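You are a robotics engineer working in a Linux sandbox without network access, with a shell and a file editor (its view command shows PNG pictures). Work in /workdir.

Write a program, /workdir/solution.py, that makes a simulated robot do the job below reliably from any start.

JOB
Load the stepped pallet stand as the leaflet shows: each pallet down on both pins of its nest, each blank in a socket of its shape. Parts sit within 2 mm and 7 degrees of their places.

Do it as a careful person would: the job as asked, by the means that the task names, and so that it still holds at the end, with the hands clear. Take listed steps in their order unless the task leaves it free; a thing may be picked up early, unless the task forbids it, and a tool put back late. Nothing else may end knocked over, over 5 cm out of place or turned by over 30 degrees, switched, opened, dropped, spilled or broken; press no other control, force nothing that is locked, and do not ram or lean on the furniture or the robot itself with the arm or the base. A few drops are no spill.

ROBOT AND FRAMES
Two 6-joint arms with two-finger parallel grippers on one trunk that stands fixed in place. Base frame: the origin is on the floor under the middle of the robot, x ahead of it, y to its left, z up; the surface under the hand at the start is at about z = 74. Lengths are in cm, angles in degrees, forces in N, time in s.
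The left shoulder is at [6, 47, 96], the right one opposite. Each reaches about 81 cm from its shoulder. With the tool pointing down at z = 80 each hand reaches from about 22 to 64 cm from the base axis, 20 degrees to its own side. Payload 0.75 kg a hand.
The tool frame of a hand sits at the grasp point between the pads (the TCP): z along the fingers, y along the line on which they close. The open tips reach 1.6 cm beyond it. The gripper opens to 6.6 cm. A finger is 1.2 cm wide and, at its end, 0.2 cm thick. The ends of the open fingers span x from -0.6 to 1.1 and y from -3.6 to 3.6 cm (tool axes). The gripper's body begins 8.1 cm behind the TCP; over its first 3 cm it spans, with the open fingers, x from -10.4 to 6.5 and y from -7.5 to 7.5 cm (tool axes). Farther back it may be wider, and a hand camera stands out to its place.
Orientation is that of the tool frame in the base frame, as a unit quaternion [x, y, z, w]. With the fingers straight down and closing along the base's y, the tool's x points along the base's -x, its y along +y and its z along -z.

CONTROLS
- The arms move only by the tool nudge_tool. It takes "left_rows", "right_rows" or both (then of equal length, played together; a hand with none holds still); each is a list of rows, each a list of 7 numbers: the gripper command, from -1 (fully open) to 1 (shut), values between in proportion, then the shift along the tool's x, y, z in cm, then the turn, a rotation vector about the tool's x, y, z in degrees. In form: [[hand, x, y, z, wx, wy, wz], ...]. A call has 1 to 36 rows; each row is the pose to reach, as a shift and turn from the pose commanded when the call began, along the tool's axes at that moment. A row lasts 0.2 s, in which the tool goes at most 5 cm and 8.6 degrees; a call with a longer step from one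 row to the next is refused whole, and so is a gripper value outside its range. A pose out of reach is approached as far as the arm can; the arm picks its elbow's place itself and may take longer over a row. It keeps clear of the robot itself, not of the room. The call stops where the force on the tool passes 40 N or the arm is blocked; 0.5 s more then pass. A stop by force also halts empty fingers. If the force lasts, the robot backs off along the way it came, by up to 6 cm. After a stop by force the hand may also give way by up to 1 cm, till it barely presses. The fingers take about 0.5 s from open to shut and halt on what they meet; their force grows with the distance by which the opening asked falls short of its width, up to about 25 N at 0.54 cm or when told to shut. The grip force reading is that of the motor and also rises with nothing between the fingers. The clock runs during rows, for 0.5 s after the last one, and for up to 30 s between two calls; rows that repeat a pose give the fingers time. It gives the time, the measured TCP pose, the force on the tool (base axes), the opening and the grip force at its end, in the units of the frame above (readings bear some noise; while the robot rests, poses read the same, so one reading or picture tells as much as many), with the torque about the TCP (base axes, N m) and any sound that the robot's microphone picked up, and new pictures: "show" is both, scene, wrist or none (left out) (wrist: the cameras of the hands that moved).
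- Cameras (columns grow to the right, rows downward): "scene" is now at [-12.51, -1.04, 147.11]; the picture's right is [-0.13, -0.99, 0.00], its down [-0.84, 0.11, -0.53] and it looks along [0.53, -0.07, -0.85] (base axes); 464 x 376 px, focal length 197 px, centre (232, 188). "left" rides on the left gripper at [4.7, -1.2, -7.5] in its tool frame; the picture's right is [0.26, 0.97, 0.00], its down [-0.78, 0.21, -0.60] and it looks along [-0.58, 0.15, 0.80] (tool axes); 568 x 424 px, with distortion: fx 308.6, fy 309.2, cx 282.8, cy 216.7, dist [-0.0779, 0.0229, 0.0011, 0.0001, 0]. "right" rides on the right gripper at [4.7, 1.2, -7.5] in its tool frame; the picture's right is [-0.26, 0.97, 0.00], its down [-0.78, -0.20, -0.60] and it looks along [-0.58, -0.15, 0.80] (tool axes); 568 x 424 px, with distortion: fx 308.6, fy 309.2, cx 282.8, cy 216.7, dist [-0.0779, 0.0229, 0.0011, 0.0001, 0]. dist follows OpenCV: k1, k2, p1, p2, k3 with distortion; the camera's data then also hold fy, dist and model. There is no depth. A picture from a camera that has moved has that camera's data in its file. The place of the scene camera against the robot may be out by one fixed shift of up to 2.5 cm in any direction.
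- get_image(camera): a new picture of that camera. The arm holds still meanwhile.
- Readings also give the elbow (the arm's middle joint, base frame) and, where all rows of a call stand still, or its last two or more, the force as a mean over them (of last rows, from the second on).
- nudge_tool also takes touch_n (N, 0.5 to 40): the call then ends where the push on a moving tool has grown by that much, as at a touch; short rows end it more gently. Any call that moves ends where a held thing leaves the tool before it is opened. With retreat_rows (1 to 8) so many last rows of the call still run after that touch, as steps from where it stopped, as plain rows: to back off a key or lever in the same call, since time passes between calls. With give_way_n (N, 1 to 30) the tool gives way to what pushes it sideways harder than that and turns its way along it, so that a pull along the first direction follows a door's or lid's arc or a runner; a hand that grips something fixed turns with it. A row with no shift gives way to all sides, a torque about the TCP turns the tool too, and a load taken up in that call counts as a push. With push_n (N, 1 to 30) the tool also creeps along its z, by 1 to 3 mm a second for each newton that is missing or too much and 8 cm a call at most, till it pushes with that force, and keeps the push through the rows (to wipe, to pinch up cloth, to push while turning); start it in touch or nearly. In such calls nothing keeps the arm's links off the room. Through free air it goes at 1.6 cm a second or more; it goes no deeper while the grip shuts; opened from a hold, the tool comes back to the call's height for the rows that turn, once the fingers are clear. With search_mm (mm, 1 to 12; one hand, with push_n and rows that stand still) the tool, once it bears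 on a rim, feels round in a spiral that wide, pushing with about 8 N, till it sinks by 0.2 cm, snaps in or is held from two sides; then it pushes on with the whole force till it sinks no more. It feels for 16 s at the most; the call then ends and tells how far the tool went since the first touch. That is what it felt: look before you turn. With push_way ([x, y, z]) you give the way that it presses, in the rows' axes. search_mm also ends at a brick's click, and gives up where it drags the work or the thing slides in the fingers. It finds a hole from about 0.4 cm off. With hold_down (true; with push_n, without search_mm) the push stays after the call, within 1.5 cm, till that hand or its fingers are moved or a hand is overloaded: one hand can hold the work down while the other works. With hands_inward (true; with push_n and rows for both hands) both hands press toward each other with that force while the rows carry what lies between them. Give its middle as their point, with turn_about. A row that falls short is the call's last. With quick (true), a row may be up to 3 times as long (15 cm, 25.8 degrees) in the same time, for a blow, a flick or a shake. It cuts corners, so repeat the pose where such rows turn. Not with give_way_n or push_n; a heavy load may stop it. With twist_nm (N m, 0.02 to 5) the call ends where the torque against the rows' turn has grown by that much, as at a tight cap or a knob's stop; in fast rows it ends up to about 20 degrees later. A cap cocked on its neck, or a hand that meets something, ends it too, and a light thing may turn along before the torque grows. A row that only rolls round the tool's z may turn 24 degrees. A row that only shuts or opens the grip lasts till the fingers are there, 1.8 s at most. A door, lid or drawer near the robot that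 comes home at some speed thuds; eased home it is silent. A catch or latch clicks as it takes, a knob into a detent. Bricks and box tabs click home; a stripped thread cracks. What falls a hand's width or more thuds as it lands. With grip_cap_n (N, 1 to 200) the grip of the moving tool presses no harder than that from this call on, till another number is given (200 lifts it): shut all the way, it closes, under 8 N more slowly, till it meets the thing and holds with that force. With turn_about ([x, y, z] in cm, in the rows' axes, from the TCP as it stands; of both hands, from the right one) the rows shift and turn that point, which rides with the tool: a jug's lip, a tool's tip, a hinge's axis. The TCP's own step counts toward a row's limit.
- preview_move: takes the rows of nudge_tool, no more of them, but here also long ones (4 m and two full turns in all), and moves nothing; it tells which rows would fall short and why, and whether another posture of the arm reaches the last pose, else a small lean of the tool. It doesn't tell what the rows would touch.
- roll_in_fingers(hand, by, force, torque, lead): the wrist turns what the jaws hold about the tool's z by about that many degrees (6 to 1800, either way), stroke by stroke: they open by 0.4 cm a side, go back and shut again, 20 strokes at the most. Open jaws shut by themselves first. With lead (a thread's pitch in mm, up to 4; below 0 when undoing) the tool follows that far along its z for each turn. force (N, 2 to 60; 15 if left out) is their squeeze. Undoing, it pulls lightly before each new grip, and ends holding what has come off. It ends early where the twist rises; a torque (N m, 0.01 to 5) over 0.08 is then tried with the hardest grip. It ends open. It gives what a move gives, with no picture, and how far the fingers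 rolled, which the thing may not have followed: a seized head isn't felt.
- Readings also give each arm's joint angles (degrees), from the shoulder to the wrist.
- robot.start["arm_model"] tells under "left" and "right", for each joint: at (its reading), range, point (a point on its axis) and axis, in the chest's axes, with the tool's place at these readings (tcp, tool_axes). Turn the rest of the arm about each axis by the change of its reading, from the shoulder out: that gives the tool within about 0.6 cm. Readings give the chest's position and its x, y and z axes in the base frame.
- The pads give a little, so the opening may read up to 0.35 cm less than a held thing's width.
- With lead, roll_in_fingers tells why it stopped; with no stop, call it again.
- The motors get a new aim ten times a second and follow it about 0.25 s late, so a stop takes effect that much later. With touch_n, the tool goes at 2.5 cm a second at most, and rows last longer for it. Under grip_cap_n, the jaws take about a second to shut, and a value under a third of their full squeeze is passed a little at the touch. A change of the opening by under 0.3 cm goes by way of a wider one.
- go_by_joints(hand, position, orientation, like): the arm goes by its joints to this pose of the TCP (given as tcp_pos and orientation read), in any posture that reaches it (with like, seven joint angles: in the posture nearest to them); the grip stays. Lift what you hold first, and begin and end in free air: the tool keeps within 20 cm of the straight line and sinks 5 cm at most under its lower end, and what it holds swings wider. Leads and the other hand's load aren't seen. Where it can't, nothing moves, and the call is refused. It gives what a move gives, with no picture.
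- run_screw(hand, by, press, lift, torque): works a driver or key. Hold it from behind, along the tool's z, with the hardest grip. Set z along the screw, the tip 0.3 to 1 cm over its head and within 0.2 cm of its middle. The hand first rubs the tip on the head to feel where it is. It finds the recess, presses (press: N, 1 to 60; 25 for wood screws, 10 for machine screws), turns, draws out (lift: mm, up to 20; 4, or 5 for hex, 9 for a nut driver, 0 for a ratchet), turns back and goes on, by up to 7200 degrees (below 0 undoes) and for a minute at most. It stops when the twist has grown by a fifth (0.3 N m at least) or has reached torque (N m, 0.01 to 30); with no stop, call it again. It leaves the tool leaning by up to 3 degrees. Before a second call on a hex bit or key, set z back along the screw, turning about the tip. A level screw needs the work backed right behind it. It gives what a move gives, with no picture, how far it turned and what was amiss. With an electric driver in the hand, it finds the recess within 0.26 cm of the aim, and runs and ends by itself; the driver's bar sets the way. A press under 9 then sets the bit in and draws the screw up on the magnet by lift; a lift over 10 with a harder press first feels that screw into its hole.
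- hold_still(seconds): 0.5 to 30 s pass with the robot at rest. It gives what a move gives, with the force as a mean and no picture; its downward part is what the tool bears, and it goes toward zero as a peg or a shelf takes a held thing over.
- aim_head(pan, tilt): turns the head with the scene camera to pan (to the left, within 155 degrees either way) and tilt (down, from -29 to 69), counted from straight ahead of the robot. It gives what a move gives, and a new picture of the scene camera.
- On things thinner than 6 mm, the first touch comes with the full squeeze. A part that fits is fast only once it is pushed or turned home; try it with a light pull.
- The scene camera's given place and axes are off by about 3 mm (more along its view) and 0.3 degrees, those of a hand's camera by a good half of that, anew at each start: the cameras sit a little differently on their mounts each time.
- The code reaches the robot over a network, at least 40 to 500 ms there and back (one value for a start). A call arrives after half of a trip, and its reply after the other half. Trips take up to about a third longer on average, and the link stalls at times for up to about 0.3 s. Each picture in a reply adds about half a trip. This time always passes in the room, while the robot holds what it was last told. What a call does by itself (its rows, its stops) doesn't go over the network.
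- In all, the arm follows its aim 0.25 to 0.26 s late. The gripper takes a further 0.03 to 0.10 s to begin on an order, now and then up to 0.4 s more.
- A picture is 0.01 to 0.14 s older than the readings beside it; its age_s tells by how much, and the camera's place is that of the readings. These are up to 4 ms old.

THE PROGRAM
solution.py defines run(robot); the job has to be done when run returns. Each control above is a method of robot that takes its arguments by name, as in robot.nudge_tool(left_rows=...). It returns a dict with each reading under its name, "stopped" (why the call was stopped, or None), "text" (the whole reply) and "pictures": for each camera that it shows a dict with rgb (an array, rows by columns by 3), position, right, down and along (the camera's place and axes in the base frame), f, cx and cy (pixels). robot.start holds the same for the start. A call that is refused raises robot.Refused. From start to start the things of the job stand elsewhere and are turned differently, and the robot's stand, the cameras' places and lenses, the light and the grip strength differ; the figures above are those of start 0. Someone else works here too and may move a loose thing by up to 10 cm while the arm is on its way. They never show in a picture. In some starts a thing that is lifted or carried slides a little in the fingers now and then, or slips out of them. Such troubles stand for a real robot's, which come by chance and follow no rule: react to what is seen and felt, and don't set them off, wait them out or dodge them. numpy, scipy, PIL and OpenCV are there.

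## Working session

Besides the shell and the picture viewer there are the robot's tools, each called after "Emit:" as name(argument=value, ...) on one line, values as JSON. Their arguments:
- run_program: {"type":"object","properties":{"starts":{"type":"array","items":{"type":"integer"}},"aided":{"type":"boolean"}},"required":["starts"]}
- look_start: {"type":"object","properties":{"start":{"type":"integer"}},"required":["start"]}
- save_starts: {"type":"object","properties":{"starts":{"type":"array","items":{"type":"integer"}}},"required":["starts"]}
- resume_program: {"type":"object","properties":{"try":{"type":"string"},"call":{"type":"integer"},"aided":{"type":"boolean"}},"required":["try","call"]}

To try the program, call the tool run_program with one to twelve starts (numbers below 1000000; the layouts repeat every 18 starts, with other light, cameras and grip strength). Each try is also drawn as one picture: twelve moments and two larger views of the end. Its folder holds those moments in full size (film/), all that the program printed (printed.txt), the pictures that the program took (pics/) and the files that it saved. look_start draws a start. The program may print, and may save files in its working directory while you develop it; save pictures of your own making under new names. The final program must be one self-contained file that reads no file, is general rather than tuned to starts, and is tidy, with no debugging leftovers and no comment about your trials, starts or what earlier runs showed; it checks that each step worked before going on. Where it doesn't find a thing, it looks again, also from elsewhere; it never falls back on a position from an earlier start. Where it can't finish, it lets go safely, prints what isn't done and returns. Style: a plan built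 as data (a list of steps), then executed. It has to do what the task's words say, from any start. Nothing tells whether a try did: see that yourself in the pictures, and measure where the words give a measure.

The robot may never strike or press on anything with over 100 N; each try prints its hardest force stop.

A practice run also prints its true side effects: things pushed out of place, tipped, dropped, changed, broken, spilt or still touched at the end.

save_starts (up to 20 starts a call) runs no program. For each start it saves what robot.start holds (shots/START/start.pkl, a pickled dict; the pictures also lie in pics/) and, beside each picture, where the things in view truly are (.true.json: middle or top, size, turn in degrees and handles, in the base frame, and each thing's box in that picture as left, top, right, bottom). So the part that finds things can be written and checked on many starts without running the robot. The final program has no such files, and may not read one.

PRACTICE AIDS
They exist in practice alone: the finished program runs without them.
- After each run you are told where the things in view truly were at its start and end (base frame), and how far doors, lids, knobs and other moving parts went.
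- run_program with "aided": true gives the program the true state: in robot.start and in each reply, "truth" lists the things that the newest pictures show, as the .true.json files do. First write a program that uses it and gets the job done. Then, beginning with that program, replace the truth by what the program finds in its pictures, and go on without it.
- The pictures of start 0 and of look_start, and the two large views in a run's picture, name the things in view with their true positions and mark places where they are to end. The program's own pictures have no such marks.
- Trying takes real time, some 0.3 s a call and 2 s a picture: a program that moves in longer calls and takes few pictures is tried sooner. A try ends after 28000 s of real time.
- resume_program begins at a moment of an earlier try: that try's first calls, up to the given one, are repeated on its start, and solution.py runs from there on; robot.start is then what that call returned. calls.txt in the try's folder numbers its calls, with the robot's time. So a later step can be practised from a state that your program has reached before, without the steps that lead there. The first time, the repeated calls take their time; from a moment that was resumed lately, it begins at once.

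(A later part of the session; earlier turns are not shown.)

Emit:
run_program(starts=[0,1,2,4,5,6,7,8,9], aided=true)

```text
start 0: the program ran to its end; ended at 92 s after 36 calls; force stops 0; side effects: none; picture: runs/007_start0/film.png
truly, at the start (base frame, cm): blue pallet middle [28.8, -2.8, 75.2], turned -103.0 degrees; small aluminium block middle [68.4, -58.8, 75.7], turned 47.0 degrees; red pallet middle [26.7, -13.5, 75.2], turned -78.0 degrees; round brass blank middle [60.7, -56.0, 75.7], turned 29.0 degrees; green pallet middle [30.7, 10.7, 75.2], turned -89.0 degrees; hexagon steel blank middle [57.4, -74.6, 75.7], turned 29.0 degrees; green pallet middle [42.5, 16.5, 75.2], turned -153.0 degrees; hexagon steel blank middle [41.2, -66.5, 76.1], turned -78.0 degrees; blue pallet middle [43.0, 2.3, 75.2], turned -72.0 degrees; small aluminium block middle [39.8, -86.0, 75.7], turned 153.0 degrees; red pallet middle [44.0, -12.0, 75.2], turned 144.0 degrees; round brass blank middle [61.6, -43.8, 75.7], turned 109.0 degrees; red pallet middle [65.3, -30.2, 75.2], turned -15.0 degrees; round brass blank middle [30.1, -84.6, 75.7], turned 149.0 degrees; green pallet middle [53.2, 7.2, 75.2], turned -107.0 degrees; hexagon steel blank middle [25.0, -48.6, 75.7], turned 175.0 degrees
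truly, at the end (base frame, cm): blue pallet middle [28.8, -2.8, 75.2], turned -103.0 degrees; small aluminium block middle [68.4, -58.8, 75.7], turned 47.0 degrees; red pallet middle [26.7, -13.5, 75.2], turned -78.0 degrees; round brass blank middle [60.7, -56.0, 75.7], turned 29.0 degrees; green pallet middle [30.7, 10.7, 75.2], turned -89.0 degrees; hexagon steel blank middle [57.4, -74.6, 75.7], turned 29.0 degrees; green pallet middle [42.5, 16.5, 75.2], turned -153.0 degrees; hexagon steel blank middle [41.2, -66.5, 76.1], turned -78.0 degrees; blue pallet middle [43.0, 2.3, 75.2], turned -72.0 degrees; small aluminium block middle [39.8, -86.0, 75.7], turned 153.0 degrees; red pallet middle [44.0, -12.0, 75.2], turned 144.0 degrees; round brass blank middle [61.6, -43.8, 75.7], turned 109.0 degrees; red pallet middle [65.3, -30.2, 75.2], turned -15.0 degrees; round brass blank middle [30.1, -84.6, 75.7], turned 149.0 degrees; green pallet middle [53.2, 7.2, 75.2], turned -107.0 degrees; hexagon steel blank middle [25.0, -48.6, 75.7], turned 175.0 degrees

start 1: the program ran to its end; ended at 78 s after 32 calls; force stops 0; side effects: none; picture: runs/007_start1/film.png
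truly, at the start (base frame, cm): blue pallet middle [35.1, -8.4, 75.2], turned -113.0 degrees; small aluminium block middle [56.6, -38.8, 75.7], turned -161.0 degrees; red pallet middle [36.0, -19.9, 75.2], turned 154.0 degrees; round brass blank middle [35.1, -58.5, 75.7], turned -14.0 degrees; green pallet middle [27.0, 4.8, 75.2], turned -4.0 degrees; hexagon steel blank middle [43.3, -76.5, 76.1], turned 167.0 degrees; green pallet middle [37.9, 4.8, 75.2], turned -137.0 degrees; hexagon steel blank middle [38.1, -75.0, 76.1], turned -156.0 degrees; blue pallet middle [47.5, 4.7, 75.2], turned 13.0 degrees; small aluminium block middle [34.5, -87.4, 75.7], turned -5.0 degrees; red pallet middle [45.0, -9.0, 75.2], turned 167.0 degrees; round brass blank middle [57.2, -56.9, 75.7], turned 114.0 degrees; red pallet middle [47.9, -18.0, 75.2], turned 75.0 degrees; round brass blank middle [55.6, -67.6, 75.7], turned 59.0 degrees; green pallet middle [23.6, -16.1, 75.2], turned -5.0 degrees; hexagon steel blank middle [38.0, -65.8, 76.1], turned 166.0 degrees
truly, at the end (base frame, cm): blue pallet middle [35.1, -8.4, 75.2], turned -113.0 degrees; small aluminium block middle [56.6, -38.8, 75.7], turned -161.0 degrees; red pallet middle [36.0, -19.9, 75.2], turned 154.0 degrees; round brass blank middle [35.1, -58.5, 75.7], turned -14.0 degrees; green pallet middle [27.0, 4.8, 75.2], turned -4.0 degrees; hexagon steel blank middle [43.3, -76.5, 76.1], turned 167.0 degrees; green pallet middle [37.9, 4.8, 75.2], turned -137.0 degrees; hexagon steel blank middle [38.1, -75.0, 76.1], turned -156.0 degrees; blue pallet middle [47.5, 4.7, 75.2], turned 13.0 degrees; small aluminium block middle [34.5, -87.4, 75.7], turned -5.0 degrees; red pallet middle [45.0, -9.0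, 75.2], turned 167.0 degrees; round brass blank middle [57.2, -56.9, 75.7], turned 114.0 degrees; red pallet middle [47.9, -18.0, 75.2], turned 75.0 degrees; round brass blank middle [55.6, -67.6, 75.7], turned 59.0 degrees; green pallet middle [23.6, -16.1, 75.2], turned -5.0 degrees; hexagon steel blank middle [38.0, -65.8, 76.1], turned 166.0 degrees

start 2: the program ran to its end; ended at 94 s after 40 calls; force stops 0; side effects: none; picture: runs/007_start2/film.png
truly, at the start (base frame, cm): blue pallet middle [24.5, 13.0, 75.2], turned -103.0 degrees; small aluminium block middle [58.5, -19.8, 75.7], turned 126.0 degrees; red pallet middle [36.0, 7.8, 75.2], turned -103.0 degrees; round brass blank middle [29.3, -65.0, 75.7], turned -156.0 degrees; green pallet middle [28.3, 28.5, 75.2], turned 20.0 degrees; hexagon steel blank middle [56.0, -46.8, 75.7], turned 136.0 degrees; green pallet middle [54.1, 34.2, 75.2], turned -18.0 degrees; blue pallet middle [35.1, 18.2, 75.2], turned 4.0 degrees; small aluminium block middle [56.9, -29.4, 75.7], turned -173.0 degrees; red pallet middle [55.9, -11.2, 75.2], turned -132.0 degrees; round brass blank middle [41.7, -54.7, 76.1], turned -58.0 degrees; red pallet middle [53.5, 5.0, 75.2], turned 57.0 degrees; round brass blank middle [41.3, -32.8, 75.7], turned 29.0 degrees; green pallet middle [41.0, 29.1, 75.2], turned 123.0 degrees; hexagon steel blank middle [32.9, -42.0, 76.1], turned 7.0 degrees; blue pallet middle [46.2, 14.3, 75.2], turned 121.0 degrees
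truly, at the end (base frame, cm): blue pallet middle [24.5, 13.0, 75.2], turned -103.0 degrees; small aluminium block middle [58.5, -19.8, 75.7], turned 126.0 degrees; red pallet middle [36.0, 7.8, 75.2], turned -103.0 degrees; round brass blank middle [29.3, -65.0, 75.7], turned -156.0 degrees; green pallet middle [28.3, 28.5, 75.2], turned 20.0 degrees; hexagon steel blank middle [56.0, -46.8, 75.7], turned 136.0 degrees; green pallet middle [54.1, 34.2, 75.2], turned -18.0 degrees; blue pallet middle [35.1, 18.2, 75.2], turned 4.0 degrees; small aluminium block middle [56.9, -29.4, 75.7], turned -173.0 degrees; red pallet middle [55.9, -11.2, 75.2], turned -132.0 degrees; round brass blank middle [41.7, -54.7, 76.1], turned -58.0 degrees; red pallet middle [53.5, 5.0, 75.2], turned 57.0 degrees; round brass blank middle [41.3, -32.8, 75.7], turned 29.0 degrees; green pallet middle [41.0, 29.1, 75.2], turned 123.0 degrees; hexagon steel blank middle [32.9, -42.0, 76.1], turned 7.0 degrees; blue pallet middle [46.2, 14.3, 75.2], turned 121.0 degrees

start 4: the program ran to its end; ended at 93 s after 34 calls; force stops 0; side effects: none; picture: runs/007_start4/film.png
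truly, at the start (base frame, cm): blue pallet middle [29.0, 21.7, 75.2], turned -28.0 degrees; small aluminium block middle [42.4, -76.8, 75.7], turned -146.0 degrees; red pallet middle [22.2, -11.7, 75.2], turned -77.0 degrees; round brass blank middle [42.4, -68.9, 76.1], turned 138.0 degrees; green pallet middle [24.6, 0.9, 75.2], turned -174.0 degrees; hexagon steel blank middle [32.9, -49.2, 75.7], turned -138.0 degrees; green pallet middle [39.7, 12.0, 75.2], turned 59.0 degrees; hexagon steel blank middle [33.6, -82.7, 75.7], turned -47.0 degrees; blue pallet middle [37.6, -3.0, 75.2], turned 123.0 degrees; small aluminium block middle [38.5, -61.2, 76.1], turned 158.0 degrees; red pallet middle [35.8, -11.2, 75.2], turned 83.0 degrees; round brass blank middle [55.2, -40.1, 75.7], turned 106.0 degrees; red pallet middle [54.6, -10.9, 75.2], turned 137.0 degrees; round brass blank middle [36.1, -55.5, 76.1], turned -12.0 degrees; green pallet middle [50.4, 14.7, 75.2], turned 165.0 degrees; hexagon steel blank middle [57.2, -49.8, 75.7], turned -158.0 degrees
truly, at the end (base frame, cm): blue pallet middle [29.0, 21.7, 75.2], turned -28.0 degrees; small aluminium block middle [42.4, -76.8, 75.7], turned -146.0 degrees; red pallet middle [22.2, -11.7, 75.2], turned -77.0 degrees; round brass blank middle [42.4, -68.9, 76.1], turned 138.0 degrees; green pallet middle [24.6, 0.9, 75.2], turned -174.0 degrees; hexagon steel blank middle [32.9, -49.2, 75.7], turned -138.0 degrees; green pallet middle [39.7, 12.0, 75.2], turned 59.0 degrees; hexagon steel blank middle [33.6, -82.7, 75.7], turned -47.0 degrees; blue pallet middle [37.6, -3.0, 75.2], turned 123.0 degrees; small aluminium block middle [38.5, -61.2, 76.1], turned 158.0 degrees; red pallet middle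 [35.8, -11.2, 75.2], turned 83.0 degrees; round brass blank middle [55.2, -40.1, 75.7], turned 106.0 degrees; red pallet middle [54.6, -10.9, 75.2], turned 137.0 degrees; round brass blank middle [36.1, -55.5, 76.1], turned -12.0 degrees; green pallet middle [50.4, 14.7, 75.2], turned 165.0 degrees; hexagon steel blank middle [57.2, -49.8, 75.7], turned -158.0 degrees

start 5: the program ran to its end; ended at 84 s after 36 calls; force stops 0; side effects: none; picture: runs/007_start5/film.png
truly, at the start (base frame, cm): blue pallet middle [26.2, 0.2, 75.2], turned -5.0 degrees; small aluminium block middle [45.0, -65.2, 76.1], turned -25.0 degrees; red pallet middle [29.3, -10.0, 75.2], turned -85.0 degrees; round brass blank middle [58.9, -60.1, 75.7], turned -48.0 degrees; green pallet middle [47.6, 16.2, 75.2], turned 142.0 degrees; hexagon steel blank middle [63.5, -50.3, 75.7], turned 151.0 degrees; green pallet middle [35.6, 0.9, 75.2], turned -51.0 degrees; hexagon steel blank middle [47.6, -56.2, 76.1], turned -104.0 degrees; blue pallet middle [40.0, -10.0, 75.2], turned -109.0 degrees; small aluminium block middle [49.3, -86.8, 75.7], turned -88.0 degrees; red pallet middle [61.3, -23.0, 75.2], turned -150.0 degrees; round brass blank middle [60.0, -66.1, 75.7], turned 63.0 degrees; red pallet middle [60.5, -12.5, 75.2], turned 92.0 degrees; round brass blank middle [67.5, -68.2, 75.7], turned 120.0 degrees; green pallet middle [51.7, -0.9, 75.2], turned 6.0 degrees; hexagon steel blank middle [47.9, -71.1, 76.1], turned 176.0 degrees
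truly, at the end (base frame, cm): blue pallet middle [26.2, 0.2, 75.2], turned -5.0 degrees; small aluminium block middle [45.0, -65.2, 76.1], turned -25.0 degrees; red pallet middle [29.3, -10.0, 75.2], turned -85.0 degrees; round brass blank middle [58.9, -60.1, 75.7], turned -48.0 degrees; green pallet middle [47.6, 16.2, 75.2], turned 142.0 degrees; hexagon steel blank middle [63.5, -50.3, 75.7], turned 151.0 degrees; green pallet middle [35.6, 0.9, 75.2], turned -51.0 degrees; hexagon steel blank middle [47.6, -56.2, 76.1], turned -104.0 degrees; blue pallet middle [40.0, -10.0, 75.2], turned -109.0 degrees; red pallet middle [61.3, -23.0, 75.2], turned -150.0 degrees; round brass blank middle [60.0, -66.1, 75.7], turned 63.0 degrees; red pallet middle [60.5, -12.5, 75.2], turned 92.0 degrees; round brass blank middle [67.5, -68.2, 75.7], turned 120.0 degrees; green pallet middle [51.7, -0.9, 75.2], turned 6.0 degrees; hexagon steel blank middle [47.9, -71.1, 76.1], turned 176.0 degrees; blue pallet middle [48.2, -16.2, 75.2], turned 180.0 degrees

start 6: the program ran to its end; ended at 91 s after 36 calls; force stops 0; side effects: none; picture: runs/007_start6/film.png
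truly, at the start (base frame, cm): blue pallet middle [23.0, 1.9, 75.2], turned 69.0 degrees; small aluminium block middle [53.9, -52.1, 75.7], turned 147.0 degrees; red pallet middle [21.8, -9.6, 75.2], turned -106.0 degrees; round brass blank middle [59.0, -52.5, 75.7], turned -114.0 degrees; green pallet middle [24.8, 18.6, 75.2], turned 167.0 degrees; hexagon steel blank middle [53.1, -74.9, 75.7], turned -25.0 degrees; green pallet middle [50.0, 15.5, 75.2], turned -62.0 degrees; blue pallet middle [52.4, 4.4, 75.2], turned 162.0 degrees; small aluminium block middle [42.6, -61.6, 76.1], turned -113.0 degrees; red pallet middle [35.3, -5.1, 75.2], turned 38.0 degrees; round brass blank middle [28.7, -61.7, 76.1], turned -112.0 degrees; red pallet middle [57.6, -21.9, 75.2], turned 58.0 degrees; round brass blank middle [29.2, -80.2, 75.7], turned 35.0 degrees; green pallet middle [55.4, -8.4, 75.2], turned -164.0 degrees; hexagon steel blank middle [51.2, -69.6, 75.7], turned 104.0 degrees; blue pallet middle [39.8, 10.8, 75.2], turned 35.0 degrees
truly, at the end (base frame, cm): blue pallet middle [23.0, 1.9, 75.2], turned 69.0 degrees; small aluminium block middle [53.9, -52.1, 75.7], turned 147.0 degrees; red pallet middle [21.8, -9.6, 75.2], turned -106.0 degrees; round brass blank middle [59.0, -52.5, 75.7], turned -114.0 degrees; green pallet middle [24.8, 18.6, 75.2], turned 167.0 degrees; hexagon steel blank middle [53.1, -74.9, 75.7], turned -25.0 degrees; green pallet middle [50.0, 15.5, 75.2], turned -62.0 degrees; hexagon steel blank middle [43.1, -46.6, 75.1], turned 82.0 degrees; blue pallet middle [52.4, 4.4, 75.2], turned 162.0 degrees; small aluminium block middle [42.6, -61.6, 76.1], turned -113.0 degrees; red pallet middle [35.3, -5.1, 75.2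], turned 38.0 degrees; round brass blank middle [28.7, -61.7, 76.1], turned -112.0 degrees; red pallet middle [57.6, -21.9, 75.2], turned 58.0 degrees; round brass blank middle [29.2, -80.2, 75.7], turned 35.0 degrees; green pallet middle [55.4, -8.4, 75.2], turned -164.0 degrees; hexagon steel blank middle [51.2, -69.6, 75.7], turned 104.0 degrees

start 7: the program ran to its end; ended at 70 s after 34 calls; force stops 0; side effects: none; picture: runs/007_start7/film.png
truly, at the start (base frame, cm): blue pallet middle [22.4, 7.5, 75.2], turned -86.0 degrees; small aluminium block middle [26.6, -58.5, 76.1], turned -98.0 degrees; red pallet middle [24.0, -3.4, 75.2], turned -121.0 degrees; round brass blank middle [56.8, -35.8, 75.7], turned 8.0 degrees; green pallet middle [29.2, 18.4, 75.2], turned 40.0 degrees; hexagon steel blank middle [40.6, -56.3, 76.1], turned -64.0 degrees; green pallet middle [43.1, 26.8, 75.2], turned 97.0 degrees; hexagon steel blank middle [54.0, -54.2, 75.7], turned 95.0 degrees; blue pallet middle [33.9, 9.1, 75.2], turned -102.0 degrees; small aluminium block middle [31.3, -61.8, 76.1], turned 40.0 degrees; red pallet middle [36.2, -1.3, 75.2], turned -61.0 degrees; round brass blank middle [42.8, -46.4, 75.7], turned -152.0 degrees; red pallet middle [47.1, -0.9, 75.2], turned -103.0 degrees; round brass blank middle [39.9, -67.7, 76.1], turned -53.0 degrees; green pallet middle [57.3, -7.3, 75.2], turned 170.0 degrees; hexagon steel blank middle [44.7, -69.1, 76.1], turned 60.0 degrees
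truly, at the end (base frame, cm): blue pallet middle [22.4, 7.5, 75.2], turned -86.0 degrees; small aluminium block middle [26.6, -58.5, 76.1], turned -98.0 degrees; red pallet middle [24.0, -3.4, 75.2], turned -121.0 degrees; green pallet middle [29.2, 18.4, 75.2], turned 40.0 degrees; hexagon steel blank middle [40.6, -56.3, 76.1], turned -64.0 degrees; green pallet middle [43.1, 26.8, 75.2], turned 97.0 degrees; hexagon steel blank middle [54.0, -54.2, 75.7], turned 95.0 degrees; blue pallet middle [33.9, 9.1, 75.2], turned -102.0 degrees; small aluminium block middle [31.3, -61.8, 76.1], turned 40.0 degrees; red pallet middle [36.2, -1.3, 75.2], turned -61.0 degrees; round brass blank middle [42.8, -46.4, 75.7], turned -152.0 degrees; red pallet middle [47.1, -0.9, 75.2], turned -103.0 degrees; round brass blank middle [39.9, -67.7, 76.1], turned -53.0 degrees; green pallet middle [57.3, -7.3, 75.2], turned 170.0 degrees; hexagon steel blank middle [44.7, -69.1, 76.1], turned 60.0 degrees; blue pallet middle [50.2, 9.2, 75.2], turned 113.0 degrees

start 8: the program ran to its end; ended at 94 s after 34 calls; force stops 0; side effects: none; picture: runs/007_start8/film.png
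truly, at the start (base frame, cm): blue pallet middle [30.7, -5.3, 75.2], turned -81.0 degrees; small aluminium block middle [57.9, -66.9, 75.7], turned -140.0 degrees; red pallet middle [28.5, -14.9, 75.2], turned -96.0 degrees; round brass blank middle [51.1, -65.3, 76.1], turned -134.0 degrees; green pallet middle [26.9, 2.9, 75.2], turned -113.0 degrees; hexagon steel blank middle [33.1, -68.7, 76.1], turned 115.0 degrees; green pallet middle [46.3, 13.3, 75.2], turned -177.0 degrees; hexagon steel blank middle [62.7, -37.6, 75.7], turned 65.0 degrees; blue pallet middle [46.7, -5.1, 75.2], turned -108.0 degrees; small aluminium block middle [31.2, -76.4, 76.1], turned 68.0 degrees; red pallet middle [38.4, -14.9, 75.2], turned -19.0 degrees; round brass blank middle [28.9, -67.6, 76.1], turned 145.0 degrees; red pallet middle [58.4, -13.4, 75.2], turned 52.0 degrees; round brass blank middle [42.1, -75.7, 76.1], turned -17.0 degrees; green pallet middle [55.9, 3.8, 75.2], turned 88.0 degrees; hexagon steel blank middle [47.2, -86.1, 75.7], turned -24.0 degrees
truly, at the end (base frame, cm): blue pallet middle [30.7, -5.3, 75.2], turned -81.0 degrees; small aluminium block middle [57.9, -66.9, 75.7], turned -140.0 degrees; red pallet middle [28.5, -14.9, 75.2], turned -96.0 degrees; round brass blank middle [51.1, -65.3, 76.1], turned -134.0 degrees; green pallet middle [26.9, 2.9, 75.2], turned -113.0 degrees; hexagon steel blank middle [33.1, -68.7, 76.1], turned 115.0 degrees; green pallet middle [46.3, 13.3, 75.2], turned -177.0 degrees; blue pallet middle [46.7, -5.1, 75.2], turned -108.0 degrees; small aluminium block middle [31.2, -76.4, 76.1], turned 68.0 degrees; red pallet middle [38.4, -14.9, 75.2], turned -19.0 degrees; round brass blank middle [28.9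, -67.6, 76.1], turned 145.0 degrees; red pallet middle [58.4, -13.4, 75.2], turned 52.0 degrees; round brass blank middle [42.1, -75.7, 76.1], turned -17.0 degrees; green pallet middle [55.9, 3.8, 75.2], turned 88.0 degrees; blue pallet middle [60.3, -25.9, 75.2], turned 121.0 degrees; small aluminium block middle [57.3, -52.8, 75.7], turned 77.0 degrees

start 9: the program ran to its end; ended at 72 s after 36 calls; force stops 0; side effects: none; picture: runs/007_start9/film.png
truly, at the start (base frame, cm): blue pallet middle [30.4, 39.9, 75.2], turned 75.0 degrees; small aluminium block middle [33.3, -60.1, 76.1], turned -174.0 degrees; red pallet middle [22.8, 5.2, 75.2], turned -104.0 degrees; round brass blank middle [41.2, -58.4, 76.1], turned 178.0 degrees; green pallet middle [26.3, 29.4, 75.2], turned 72.0 degrees; green pallet middle [42.6, 23.4, 75.2], turned 55.0 degrees; hexagon steel blank middle [38.2, -34.3, 75.7], turned -170.0 degrees; blue pallet middle [26.6, 17.1, 75.2], turned 147.0 degrees; small aluminium block middle [41.2, -49.9, 76.1], turned -67.0 degrees; red pallet middle [37.6, 4.6, 75.2], turned -92.0 degrees; round brass blank middle [26.4, -36.5, 75.7], turned -69.0 degrees; red pallet middle [52.9, 25.6, 75.2], turned -79.0 degrees; round brass blank middle [54.2, -46.6, 75.7], turned -36.0 degrees; green pallet middle [50.8, 36.6, 75.2], turned -99.0 degrees; hexagon steel blank middle [52.1, -37.4, 75.7], turned -172.0 degrees; blue pallet middle [50.8, 11.0, 75.2], turned 112.0 degrees
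truly, at the end (base frame, cm): blue pallet middle [30.4, 39.9, 75.2], turned 75.0 degrees; small aluminium block middle [33.3, -60.1, 76.1], turned -174.0 degrees; red pallet middle [22.8, 5.2, 75.2], turned -104.0 degrees; round brass blank middle [41.2, -58.4, 76.1], turned 178.0 degrees; green pallet middle [26.3, 29.4, 75.2], turned 72.0 degrees; green pallet middle [42.6, 23.4, 75.2], turned 55.0 degrees; hexagon steel blank middle [38.2, -34.3, 75.7], turned -170.0 degrees; blue pallet middle [26.6, 17.1, 75.2], turned 147.0 degrees; small aluminium block middle [41.2, -49.9, 76.1], turned -67.0 degrees; red pallet middle [37.6, 4.6, 75.2], turned -92.0 degrees; round brass blank middle [26.4, -36.5, 75.7], turned -69.0 degrees; red pallet middle [52.9, 25.6, 75.2], turned -79.0 degrees; round brass blank middle [54.2, -46.6, 75.7], turned -36.0 degrees; green pallet middle [50.8, 36.6, 75.2], turned -99.0 degrees; hexagon steel blank middle [52.1, -37.4, 75.7], turned -172.0 degrees; blue pallet middle [50.8, 11.0, 75.2], turned 112.0 degrees
```

Emit:
run_program(starts=[3,10,11,12,13,14,15,16,17], aided=true)

```text
start 3: the program ran to its end; ended at 79 s after 36 calls; force stops 0; side effects: none; picture: runs/008_start3/film.png
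truly, at the start (base frame, cm): blue pallet middle [29.5, 2.5, 75.2], turned -70.0 degrees; small aluminium block middle [36.1, -69.0, 76.1], turned 119.0 degrees; red pallet middle [31.4, -5.9, 75.2], turned -95.0 degrees; round brass blank middle [56.7, -41.0, 75.7], turned 129.0 degrees; green pallet middle [26.6, 14.3, 75.2], turned -105.0 degrees; hexagon steel blank middle [36.4, -63.3, 76.1], turned 44.0 degrees; green pallet middle [37.4, 13.4, 75.2], turned -175.0 degrees; hexagon steel blank middle [36.3, -48.3, 75.7], turned -119.0 degrees; blue pallet middle [43.3, 1.6, 75.2], turned 178.0 degrees; small aluminium block middle [58.5, -48.4, 75.7], turned -13.0 degrees; red pallet middle [55.6, -27.1, 75.2], turned 147.0 degrees; round brass blank middle [41.0, -52.8, 76.1], turned 2.0 degrees; red pallet middle [56.1, -5.6, 75.2], turned 172.0 degrees; round brass blank middle [38.8, -78.6, 75.7], turned -116.0 degrees; green pallet middle [45.9, 17.5, 75.2], turned -150.0 degrees; hexagon steel blank middle [22.3, -47.6, 75.7], turned -75.0 degrees
truly, at the end (base frame, cm): blue pallet middle [29.5, 2.5, 75.2], turned -70.0 degrees; small aluminium block middle [36.1, -69.0, 76.1], turned 119.0 degrees; red pallet middle [31.4, -5.9, 75.2], turned -95.0 degrees; round brass blank middle [56.7, -41.0, 75.7], turned 129.0 degrees; green pallet middle [26.6, 14.3, 75.2], turned -105.0 degrees; hexagon steel blank middle [36.4, -63.3, 76.1], turned 44.0 degrees; green pallet middle [37.4, 13.4, 75.2], turned -175.0 degrees; hexagon steel blank middle [36.3, -48.3, 75.7], turned -119.0 degrees; blue pallet middle [43.3, 1.6, 75.2], turned 178.0 degrees; small aluminium block middle [58.5, -48.4, 75.7], turned -13.0 degrees; red pallet middle [55.6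, -27.1, 75.2], turned 147.0 degrees; round brass blank middle [41.0, -52.8, 76.1], turned 2.0 degrees; red pallet middle [56.1, -5.6, 75.2], turned 172.0 degrees; round brass blank middle [38.8, -78.6, 75.7], turned -116.0 degrees; green pallet middle [45.9, 17.5, 75.2], turned -150.0 degrees; hexagon steel blank middle [22.3, -47.6, 75.7], turned -75.0 degrees

start 10: the program ran to its end; ended at 80 s after 34 calls; force stops 0; side effects: none; picture: runs/008_start10/film.png
truly, at the start (base frame, cm): blue pallet middle [26.8, 0.7, 75.2], turned -69.0 degrees; small aluminium block middle [48.1, -75.6, 75.7], turned 139.0 degrees; red pallet middle [21.8, -9.8, 75.2], turned -120.0 degrees; round brass blank middle [33.5, -77.7, 75.7], turned 35.0 degrees; green pallet middle [40.5, 13.0, 75.2], turned -10.0 degrees; hexagon steel blank middle [49.1, -50.1, 75.1], turned 23.0 degrees; green pallet middle [29.7, 12.7, 75.2], turned 95.0 degrees; blue pallet middle [43.5, 2.7, 75.2], turned 99.0 degrees; small aluminium block middle [50.7, -58.4, 75.7], turned -85.0 degrees; red pallet middle [44.1, -9.1, 75.2], turned -99.0 degrees; round brass blank middle [56.5, -70.8, 75.7], turned -99.0 degrees; red pallet middle [55.9, -9.6, 75.2], turned -53.0 degrees; round brass blank middle [59.3, -43.5, 75.7], turned -89.0 degrees; green pallet middle [50.7, 12.5, 75.2], turned -121.0 degrees; hexagon steel blank middle [25.4, -65.8, 76.1], turned -39.0 degrees; blue pallet middle [57.1, -25.1, 75.2], turned -176.0 degrees
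truly, at the end (base frame, cm): blue pallet middle [26.8, 0.7, 75.2], turned -69.0 degrees; red pallet middle [21.8, -9.8, 75.2], turned -120.0 degrees; round brass blank middle [33.5, -77.7, 75.7], turned 35.0 degrees; green pallet middle [40.5, 13.0, 75.2], turned -10.0 degrees; hexagon steel blank middle [49.1, -50.1, 75.1], turned 23.0 degrees; green pallet middle [29.7, 12.7, 75.2], turned 95.0 degrees; hexagon steel blank middle [62.1, -63.7, 75.7], turned 68.0 degrees; blue pallet middle [43.5, 2.7, 75.2], turned 99.0 degrees; small aluminium block middle [50.7, -58.4, 75.7], turned -85.0 degrees; red pallet middle [44.1, -9.1, 75.2], turned -99.0 degrees; round brass blank middle [56.5, -70.8, 75.7], turned -99.0 degrees; red pallet middle [55.9, -9.6, 75.2], turned -53.0 degrees; round brass blank middle [59.3, -43.5, 75.7], turned -89.0 degrees; green pallet middle [50.7, 12.5, 75.2], turned -121.0 degrees; hexagon steel blank middle [25.4, -65.8, 76.1], turned -39.0 degrees; blue pallet middle [57.1, -25.1, 75.2], turned -176.0 degrees

start 11: the program ran to its end; ended at 82 s after 36 calls; force stops 0; side effects: none; picture: runs/008_start11/film.png
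truly, at the start (base frame, cm): blue pallet middle [52.0, -4.8, 75.2], turned -64.0 degrees; small aluminium block middle [62.8, -56.9, 75.7], turned 104.0 degrees; red pallet middle [36.7, -9.4, 75.2], turned -62.0 degrees; round brass blank middle [46.9, -46.9, 75.7], turned -145.0 degrees; green pallet middle [46.6, 13.1, 75.2], turned 97.0 degrees; hexagon steel blank middle [35.3, -60.1, 76.1], turned 23.0 degrees; green pallet middle [61.5, 17.8, 75.2], turned 121.0 degrees; blue pallet middle [45.7, 3.8, 75.2], turned -92.0 degrees; small aluminium block middle [56.3, -69.8, 76.1], turned 42.0 degrees; red pallet middle [63.5, -4.0, 75.2], turned 65.0 degrees; round brass blank middle [53.3, -80.0, 75.7], turned -93.0 degrees; red pallet middle [67.6, -39.0, 75.2], turned 76.0 degrees; round brass blank middle [30.5, -39.6, 75.7], turned -82.0 degrees; green pallet middle [61.6, 6.3, 75.2], turned 7.0 degrees; blue pallet middle [36.1, 9.8, 75.2], turned 167.0 degrees
truly, at the end (base frame, cm): blue pallet middle [52.0, -4.8, 75.2], turned -64.0 degrees; small aluminium block middle [62.8, -56.9, 75.7], turned 104.0 degrees; red pallet middle [36.7, -9.4, 75.2], turned -62.0 degrees; round brass blank middle [46.9, -46.9, 75.7], turned -145.0 degrees; green pallet middle [46.6, 13.1, 75.2], turned 97.0 degrees; hexagon steel blank middle [35.3, -60.1, 76.1], turned 23.0 degrees; green pallet middle [61.5, 17.8, 75.2], turned 121.0 degrees; hexagon steel blank middle [67.4, -51.8, 75.7], turned -59.0 degrees; blue pallet middle [45.7, 3.8, 75.2], turned -92.0 degrees; small aluminium block middle [56.3, -69.8, 76.1], turned 42.0 degrees; red pallet middle [63.5, -4.0, 75.2], turned 65.0 degrees; red pallet middle [67.6, -39.0, 75.2], turned 76.0 degrees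; round brass blank middle [30.5, -39.6, 75.7], turned -82.0 degrees; green pallet middle [61.6, 6.3, 75.2], turned 7.0 degrees; hexagon steel blank middle [54.4, -47.6, 75.7], turned -81.0 degrees; blue pallet middle [36.1, 9.8, 75.2], turned 167.0 degrees

start 12: the program ran to its end; ended at 84 s after 36 calls; force stops 0; side effects: none; picture: runs/008_start12/film.png
truly, at the start (base frame, cm): blue pallet middle [40.1, 24.1, 75.2], turned -153.0 degrees; small aluminium block middle [31.6, -71.1, 76.1], turned 2.0 degrees; red pallet middle [53.2, -5.4, 75.2], turned 86.0 degrees; round brass blank middle [59.4, -37.8, 75.7], turned -158.0 degrees; green pallet middle [31.1, 3.9, 75.2], turned -164.0 degrees; hexagon steel blank middle [31.1, -61.8, 76.1], turned 62.0 degrees; green pallet middle [40.2, 3.6, 75.2], turned -131.0 degrees; hexagon steel blank middle [35.7, -67.4, 76.1], turned 8.0 degrees; blue pallet middle [21.9, -2.3, 75.2], turned -149.0 degrees; small aluminium block middle [55.0, -50.8, 75.7], turned 27.0 degrees; red pallet middle [38.8, -8.9, 75.2], turned -134.0 degrees; round brass blank middle [42.5, -51.4, 76.1], turned -69.0 degrees; red pallet middle [57.8, -17.7, 75.2], turned 12.0 degrees; round brass blank middle [61.2, -52.7, 75.7], turned -112.0 degrees; green pallet middle [56.2, 13.9, 75.2], turned 176.0 degrees; hexagon steel blank middle [33.9, -79.8, 75.7], turned 124.0 degrees
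truly, at the end (base frame, cm): blue pallet middle [40.1, 24.1, 75.2], turned -153.0 degrees; small aluminium block middle [31.6, -71.1, 76.1], turned 2.0 degrees; red pallet middle [53.2, -5.4, 75.2], turned 86.0 degrees; round brass blank middle [59.4, -37.8, 75.7], turned -158.0 degrees; green pallet middle [31.1, 3.9, 75.2], turned -164.0 degrees; hexagon steel blank middle [31.1, -61.8, 76.1], turned 62.0 degrees; green pallet middle [40.2, 3.6, 75.2], turned -131.0 degrees; hexagon steel blank middle [35.7, -67.4, 76.1], turned 8.0 degrees; blue pallet middle [21.9, -2.3, 75.2], turned -149.0 degrees; small aluminium block middle [55.0, -50.8, 75.7], turned 27.0 degrees; red pallet middle [38.8, -8.9, 75.2], turned -134.0 degrees; round brass blank middle [42.5, -51.4, 76.1], turned -69.0 degrees; red pallet middle [57.8, -17.7, 75.2], turned 12.0 degrees; round brass blank middle [61.2, -52.7, 75.7], turned -112.0 degrees; green pallet middle [56.2, 13.9, 75.2], turned 176.0 degrees; hexagon steel blank middle [33.9, -79.8, 75.7], turned 124.0 degrees

start 13: the program ran to its end; ended at 81 s after 34 calls; force stops 0; side effects: none; picture: runs/008_start13/film.png
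truly, at the start (base frame, cm): blue pallet middle [22.7, 1.0, 75.2], turned -111.0 degrees; small aluminium block middle [30.8, -70.9, 76.1], turned -99.0 degrees; red pallet middle [25.1, -9.9, 75.2], turned -92.0 degrees; round brass blank middle [37.3, -71.0, 76.1], turned 64.0 degrees; green pallet middle [42.5, 4.9, 75.2], turned 88.0 degrees; hexagon steel blank middle [59.3, -39.9, 75.7], turned 114.0 degrees; green pallet middle [36.7, 16.0, 75.2], turned -66.0 degrees; hexagon steel blank middle [31.7, -84.2, 75.7], turned -146.0 degrees; blue pallet middle [31.0, 1.3, 75.2], turned -1.0 degrees; red pallet middle [39.8, -5.6, 75.2], turned -77.0 degrees; round brass blank middle [42.5, -78.7, 75.7], turned -57.0 degrees; red pallet middle [55.5, -18.0, 75.2], turned -15.0 degrees; round brass blank middle [33.3, -49.0, 75.7], turned -101.0 degrees; green pallet middle [50.5, 13.6, 75.2], turned 13.0 degrees; hexagon steel blank middle [42.2, -63.9, 76.1], turned 102.0 degrees; blue pallet middle [52.9, -4.8, 75.2], turned -136.0 degrees
truly, at the end (base frame, cm): blue pallet middle [22.7, 1.0, 75.2], turned -111.0 degrees; small aluminium block middle [30.8, -70.9, 76.1], turned -99.0 degrees; red pallet middle [25.1, -9.9, 75.2], turned -92.0 degrees; round brass blank middle [37.3, -71.0, 76.1], turned 64.0 degrees; green pallet middle [42.5, 4.9, 75.2], turned 88.0 degrees; hexagon steel blank middle [59.3, -39.9, 75.7], turned 114.0 degrees; green pallet middle [36.7, 16.0, 75.2], turned -66.0 degrees; hexagon steel blank middle [31.7, -84.2, 75.7], turned -146.0 degrees; blue pallet middle [31.0, 1.3, 75.2], turned -1.0 degrees; red pallet middle [39.8, -5.6, 75.2], turned -77.0 degrees; round brass blank middle [42.5, -78.7, 75.7], turned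 -57.0 degrees; red pallet middle [55.5, -18.0, 75.2], turned -15.0 degrees; round brass blank middle [33.3, -49.0, 75.7], turned -101.0 degrees; green pallet middle [50.5, 13.6, 75.2], turned 13.0 degrees; hexagon steel blank middle [42.2, -63.9, 76.1], turned 102.0 degrees; blue pallet middle [52.9, -4.8, 75.2], turned -136.0 degrees

start 14: the program ran to its end; ended at 80 s after 38 calls; force stops 0; side effects: none; picture: runs/008_start14/film.png
truly, at the start (base frame, cm): blue pallet middle [63.3, 34.8, 75.2], turned -166.0 degrees; small aluminium block middle [47.1, -46.1, 76.1], turned 143.0 degrees; red pallet middle [36.9, 9.2, 75.2], turned -177.0 degrees; round brass blank middle [65.5, -20.4, 75.7], turned -106.0 degrees; green pallet middle [32.1, 23.2, 75.2], turned 141.0 degrees; hexagon steel blank middle [36.7, -45.2, 76.1], turned 43.0 degrees; green pallet middle [42.8, 37.8, 75.2], turned -120.0 degrees; hexagon steel blank middle [38.9, -51.5, 76.1], turned 31.0 degrees; blue pallet middle [46.9, 9.6, 75.2], turned -171.0 degrees; red pallet middle [41.9, 18.8, 75.2], turned -64.0 degrees; round brass blank middle [36.0, -34.4, 75.9], turned -8.0 degrees; red pallet middle [60.6, 6.8, 75.2], turned -36.0 degrees; round brass blank middle [50.9, -51.7, 76.1], turned -119.0 degrees; green pallet middle [60.8, 25.8, 75.2], turned -106.0 degrees; blue pallet middle [56.7, 16.8, 75.2], turned -95.0 degrees; small aluminium block middle [38.3, -65.6, 75.7], turned -111.0 degrees
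truly, at the end (base frame, cm): blue pallet middle [63.3, 34.8, 75.2], turned -166.0 degrees; small aluminium block middle [47.1, -46.1, 76.1], turned 143.0 degrees; red pallet middle [36.9, 9.2, 75.2], turned -177.0 degrees; green pallet middle [32.1, 23.2, 75.2], turned 141.0 degrees; hexagon steel blank middle [36.7, -45.2, 76.1], turned 43.0 degrees; green pallet middle [42.8, 37.8, 75.2], turned -120.0 degrees; hexagon steel blank middle [38.9, -51.5, 76.1], turned 31.0 degrees; blue pallet middle [46.9, 9.6, 75.2], turned -171.0 degrees; red pallet middle [41.9, 18.8, 75.2], turned -64.0 degrees; round brass blank middle [36.0, -34.4, 75.9], turned -8.0 degrees; red pallet middle [60.6, 6.8, 75.2], turned -36.0 degrees; round brass blank middle [50.9, -51.7, 76.1], turned -119.0 degrees; green pallet middle [60.8, 25.8, 75.2], turned -106.0 degrees; hexagon steel blank middle [54.5, -62.5, 75.7], turned -22.0 degrees; blue pallet middle [56.7, 16.8, 75.2], turned -95.0 degrees; small aluminium block middle [38.3, -65.6, 75.7], turned -111.0 degrees

start 15: the program ran to its end; ended at 80 s after 38 calls; force stops 0; side effects: none; picture: runs/008_start15/film.png
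truly, at the start (base frame, cm): blue pallet middle [25.6, 18.2, 75.2], turned -98.0 degrees; small aluminium block middle [64.6, -22.5, 75.7], turned 64.0 degrees; red pallet middle [26.0, 6.8, 75.2], turned -80.0 degrees; round brass blank middle [42.4, -55.5, 76.1], turned 87.0 degrees; green pallet middle [40.5, 5.6, 75.2], turned -14.0 degrees; hexagon steel blank middle [44.9, -47.4, 76.1], turned -33.0 degrees; green pallet middle [33.0, 26.9, 75.2], turned -108.0 degrees; hexagon steel blank middle [24.8, -39.0, 76.1], turned 161.0 degrees; blue pallet middle [47.8, 15.9, 75.2], turned -80.0 degrees; small aluminium block middle [62.6, -30.6, 75.7], turned 150.0 degrees; red pallet middle [35.4, 35.6, 75.2], turned -73.0 degrees; round brass blank middle [43.4, -62.2, 75.7], turned -97.0 degrees; red pallet middle [51.0, 7.5, 75.2], turned 91.0 degrees; round brass blank middle [60.6, -47.3, 75.7], turned -124.0 degrees; green pallet middle [61.8, 7.2, 75.2], turned 129.0 degrees; hexagon steel blank middle [52.9, -54.1, 75.7], turned -23.0 degrees
truly, at the end (base frame, cm): blue pallet middle [25.6, 18.2, 75.2], turned -98.0 degrees; small aluminium block middle [64.6, -22.5, 75.7], turned 64.0 degrees; red pallet middle [26.0, 6.8, 75.2], turned -80.0 degrees; round brass blank middle [42.4, -55.5, 76.1], turned 87.0 degrees; green pallet middle [40.5, 5.6, 75.2], turned -14.0 degrees; hexagon steel blank middle [44.9, -47.4, 76.1], turned -33.0 degrees; green pallet middle [33.0, 26.9, 75.2], turned -108.0 degrees; hexagon steel blank middle [24.8, -39.0, 76.1], turned 161.0 degrees; blue pallet middle [47.8, 15.9, 75.2], turned -80.0 degrees; small aluminium block middle [62.6, -30.6, 75.7], turned 150.0 degrees; red pallet middle [35.4, 35.6, 75.2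], turned -73.0 degrees; round brass blank middle [43.4, -62.2, 75.7], turned -97.0 degrees; red pallet middle [51.0, 7.5, 75.2], turned 91.0 degrees; round brass blank middle [60.6, -47.3, 75.7], turned -124.0 degrees; green pallet middle [61.8, 7.2, 75.2], turned 129.0 degrees; hexagon steel blank middle [52.9, -54.1, 75.7], turned -23.0 degrees

start 16: the program ran to its end; ended at 86 s after 36 calls; force stops 0; side effects: none; picture: runs/008_start16/film.png
truly, at the start (base frame, cm): blue pallet middle [26.3, -0.5, 75.2], turned -80.0 degrees; small aluminium block middle [25.9, -60.9, 76.1], turned -142.0 degrees; red pallet middle [36.1, -9.3, 75.2], turned 81.0 degrees; round brass blank middle [46.4, -71.2, 76.1], turned 54.0 degrees; green pallet middle [48.3, -7.9, 75.2], turned -18.0 degrees; hexagon steel blank middle [53.7, -40.6, 75.7], turned 12.0 degrees; green pallet middle [24.9, 9.0, 75.2], turned 48.0 degrees; hexagon steel blank middle [22.6, -76.6, 75.7], turned 94.0 degrees; blue pallet middle [37.0, -0.2, 75.2], turned -61.0 degrees; small aluminium block middle [42.8, -48.9, 75.7], turned -43.0 degrees; red pallet middle [53.0, 1.4, 75.2], turned -109.0 degrees; round brass blank middle [58.9, -40.7, 75.7], turned 26.0 degrees; red pallet middle [58.1, -22.3, 75.2], turned 86.0 degrees; round brass blank middle [35.7, -68.5, 76.1], turned 93.0 degrees; green pallet middle [49.3, 14.8, 75.2], turned -172.0 degrees; hexagon steel blank middle [58.5, -49.4, 75.7], turned 34.0 degrees
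truly, at the end (base frame, cm): blue pallet middle [26.3, -0.5, 75.2], turned -80.0 degrees; small aluminium block middle [25.9, -60.9, 76.1], turned -142.0 degrees; red pallet middle [36.1, -9.3, 75.2], turned 81.0 degrees; round brass blank middle [46.4, -71.2, 76.1], turned 54.0 degrees; green pallet middle [48.3, -7.9, 75.2], turned -18.0 degrees; green pallet middle [24.9, 9.0, 75.2], turned 48.0 degrees; hexagon steel blank middle [22.6, -76.6, 75.7], turned 94.0 degrees; blue pallet middle [37.0, -0.2, 75.2], turned -61.0 degrees; small aluminium block middle [42.8, -48.9, 75.7], turned -43.0 degrees; red pallet middle [53.0, 1.4, 75.2], turned -109.0 degrees; round brass blank middle [58.9, -40.7, 75.7], turned 26.0 degrees; red pallet middle [58.1, -22.3, 75.2], turned 86.0 degrees; round brass blank middle [35.7, -68.5, 76.1], turned 93.0 degrees; green pallet middle [49.3, 14.8, 75.2], turned -172.0 degrees; hexagon steel blank middle [58.5, -49.4, 75.7], turned 34.0 degrees; blue pallet middle [37.0, 12.1, 75.2], turned -53.0 degrees

start 17: the program ran to its end; ended at 84 s after 38 calls; force stops 0; side effects: none; picture: runs/008_start17/film.png
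truly, at the start (base frame, cm): blue pallet middle [54.2, -1.6, 75.2], turned 4.0 degrees; small aluminium block middle [44.2, -60.2, 76.1], turned 179.0 degrees; red pallet middle [31.4, -9.8, 75.2], turned -67.0 degrees; round brass blank middle [63.0, -73.1, 75.7], turned 31.0 degrees; green pallet middle [30.9, 10.9, 75.2], turned -88.0 degrees; hexagon steel blank middle [49.3, -79.3, 75.7], turned 127.0 degrees; green pallet middle [45.4, 7.7, 75.2], turned -95.0 degrees; hexagon steel blank middle [37.4, -55.5, 76.1], turned 134.0 degrees; blue pallet middle [40.0, 0.6, 75.2], turned -83.0 degrees; small aluminium block middle [38.0, -78.0, 75.7], turned 161.0 degrees; red pallet middle [44.0, -10.0, 75.2], turned -83.0 degrees; round brass blank middle [64.0, -58.1, 75.7], turned -32.0 degrees; red pallet middle [51.2, 20.3, 75.2], turned 156.0 degrees; round brass blank middle [65.2, -52.1, 75.7], turned -14.0 degrees; green pallet middle [56.4, 10.5, 75.2], turned 87.0 degrees; hexagon steel blank middle [29.9, -42.8, 75.7], turned 29.0 degrees
truly, at the end (base frame, cm): blue pallet middle [54.2, -1.6, 75.2], turned 4.0 degrees; small aluminium block middle [44.2, -60.2, 76.1], turned 179.0 degrees; red pallet middle [31.4, -9.8, 75.2], turned -67.0 degrees; round brass blank middle [63.0, -73.1, 75.7], turned 31.0 degrees; green pallet middle [30.9, 10.9, 75.2], turned -88.0 degrees; hexagon steel blank middle [49.3, -79.3, 75.7], turned 127.0 degrees; green pallet middle [45.4, 7.7, 75.2], turned -95.0 degrees; hexagon steel blank middle [37.4, -55.5, 76.1], turned 134.0 degrees; blue pallet middle [40.0, 0.6, 75.2], turned -83.0 degrees; small aluminium block middle [38.0, -78.0, 75.7], turned 161.0 degrees; red pallet middle [44.0, -10.0, 75.2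], turned -83.0 degrees; round brass blank middle [64.0, -58.1, 75.7], turned -32.0 degrees; red pallet middle [51.2, 20.3, 75.2], turned 156.0 degrees; round brass blank middle [65.2, -52.1, 75.7], turned -14.0 degrees; green pallet middle [56.4, 10.5, 75.2], turned 87.0 degrees; hexagon steel blank middle [29.9, -42.8, 75.7], turned 29.0 degrees
```

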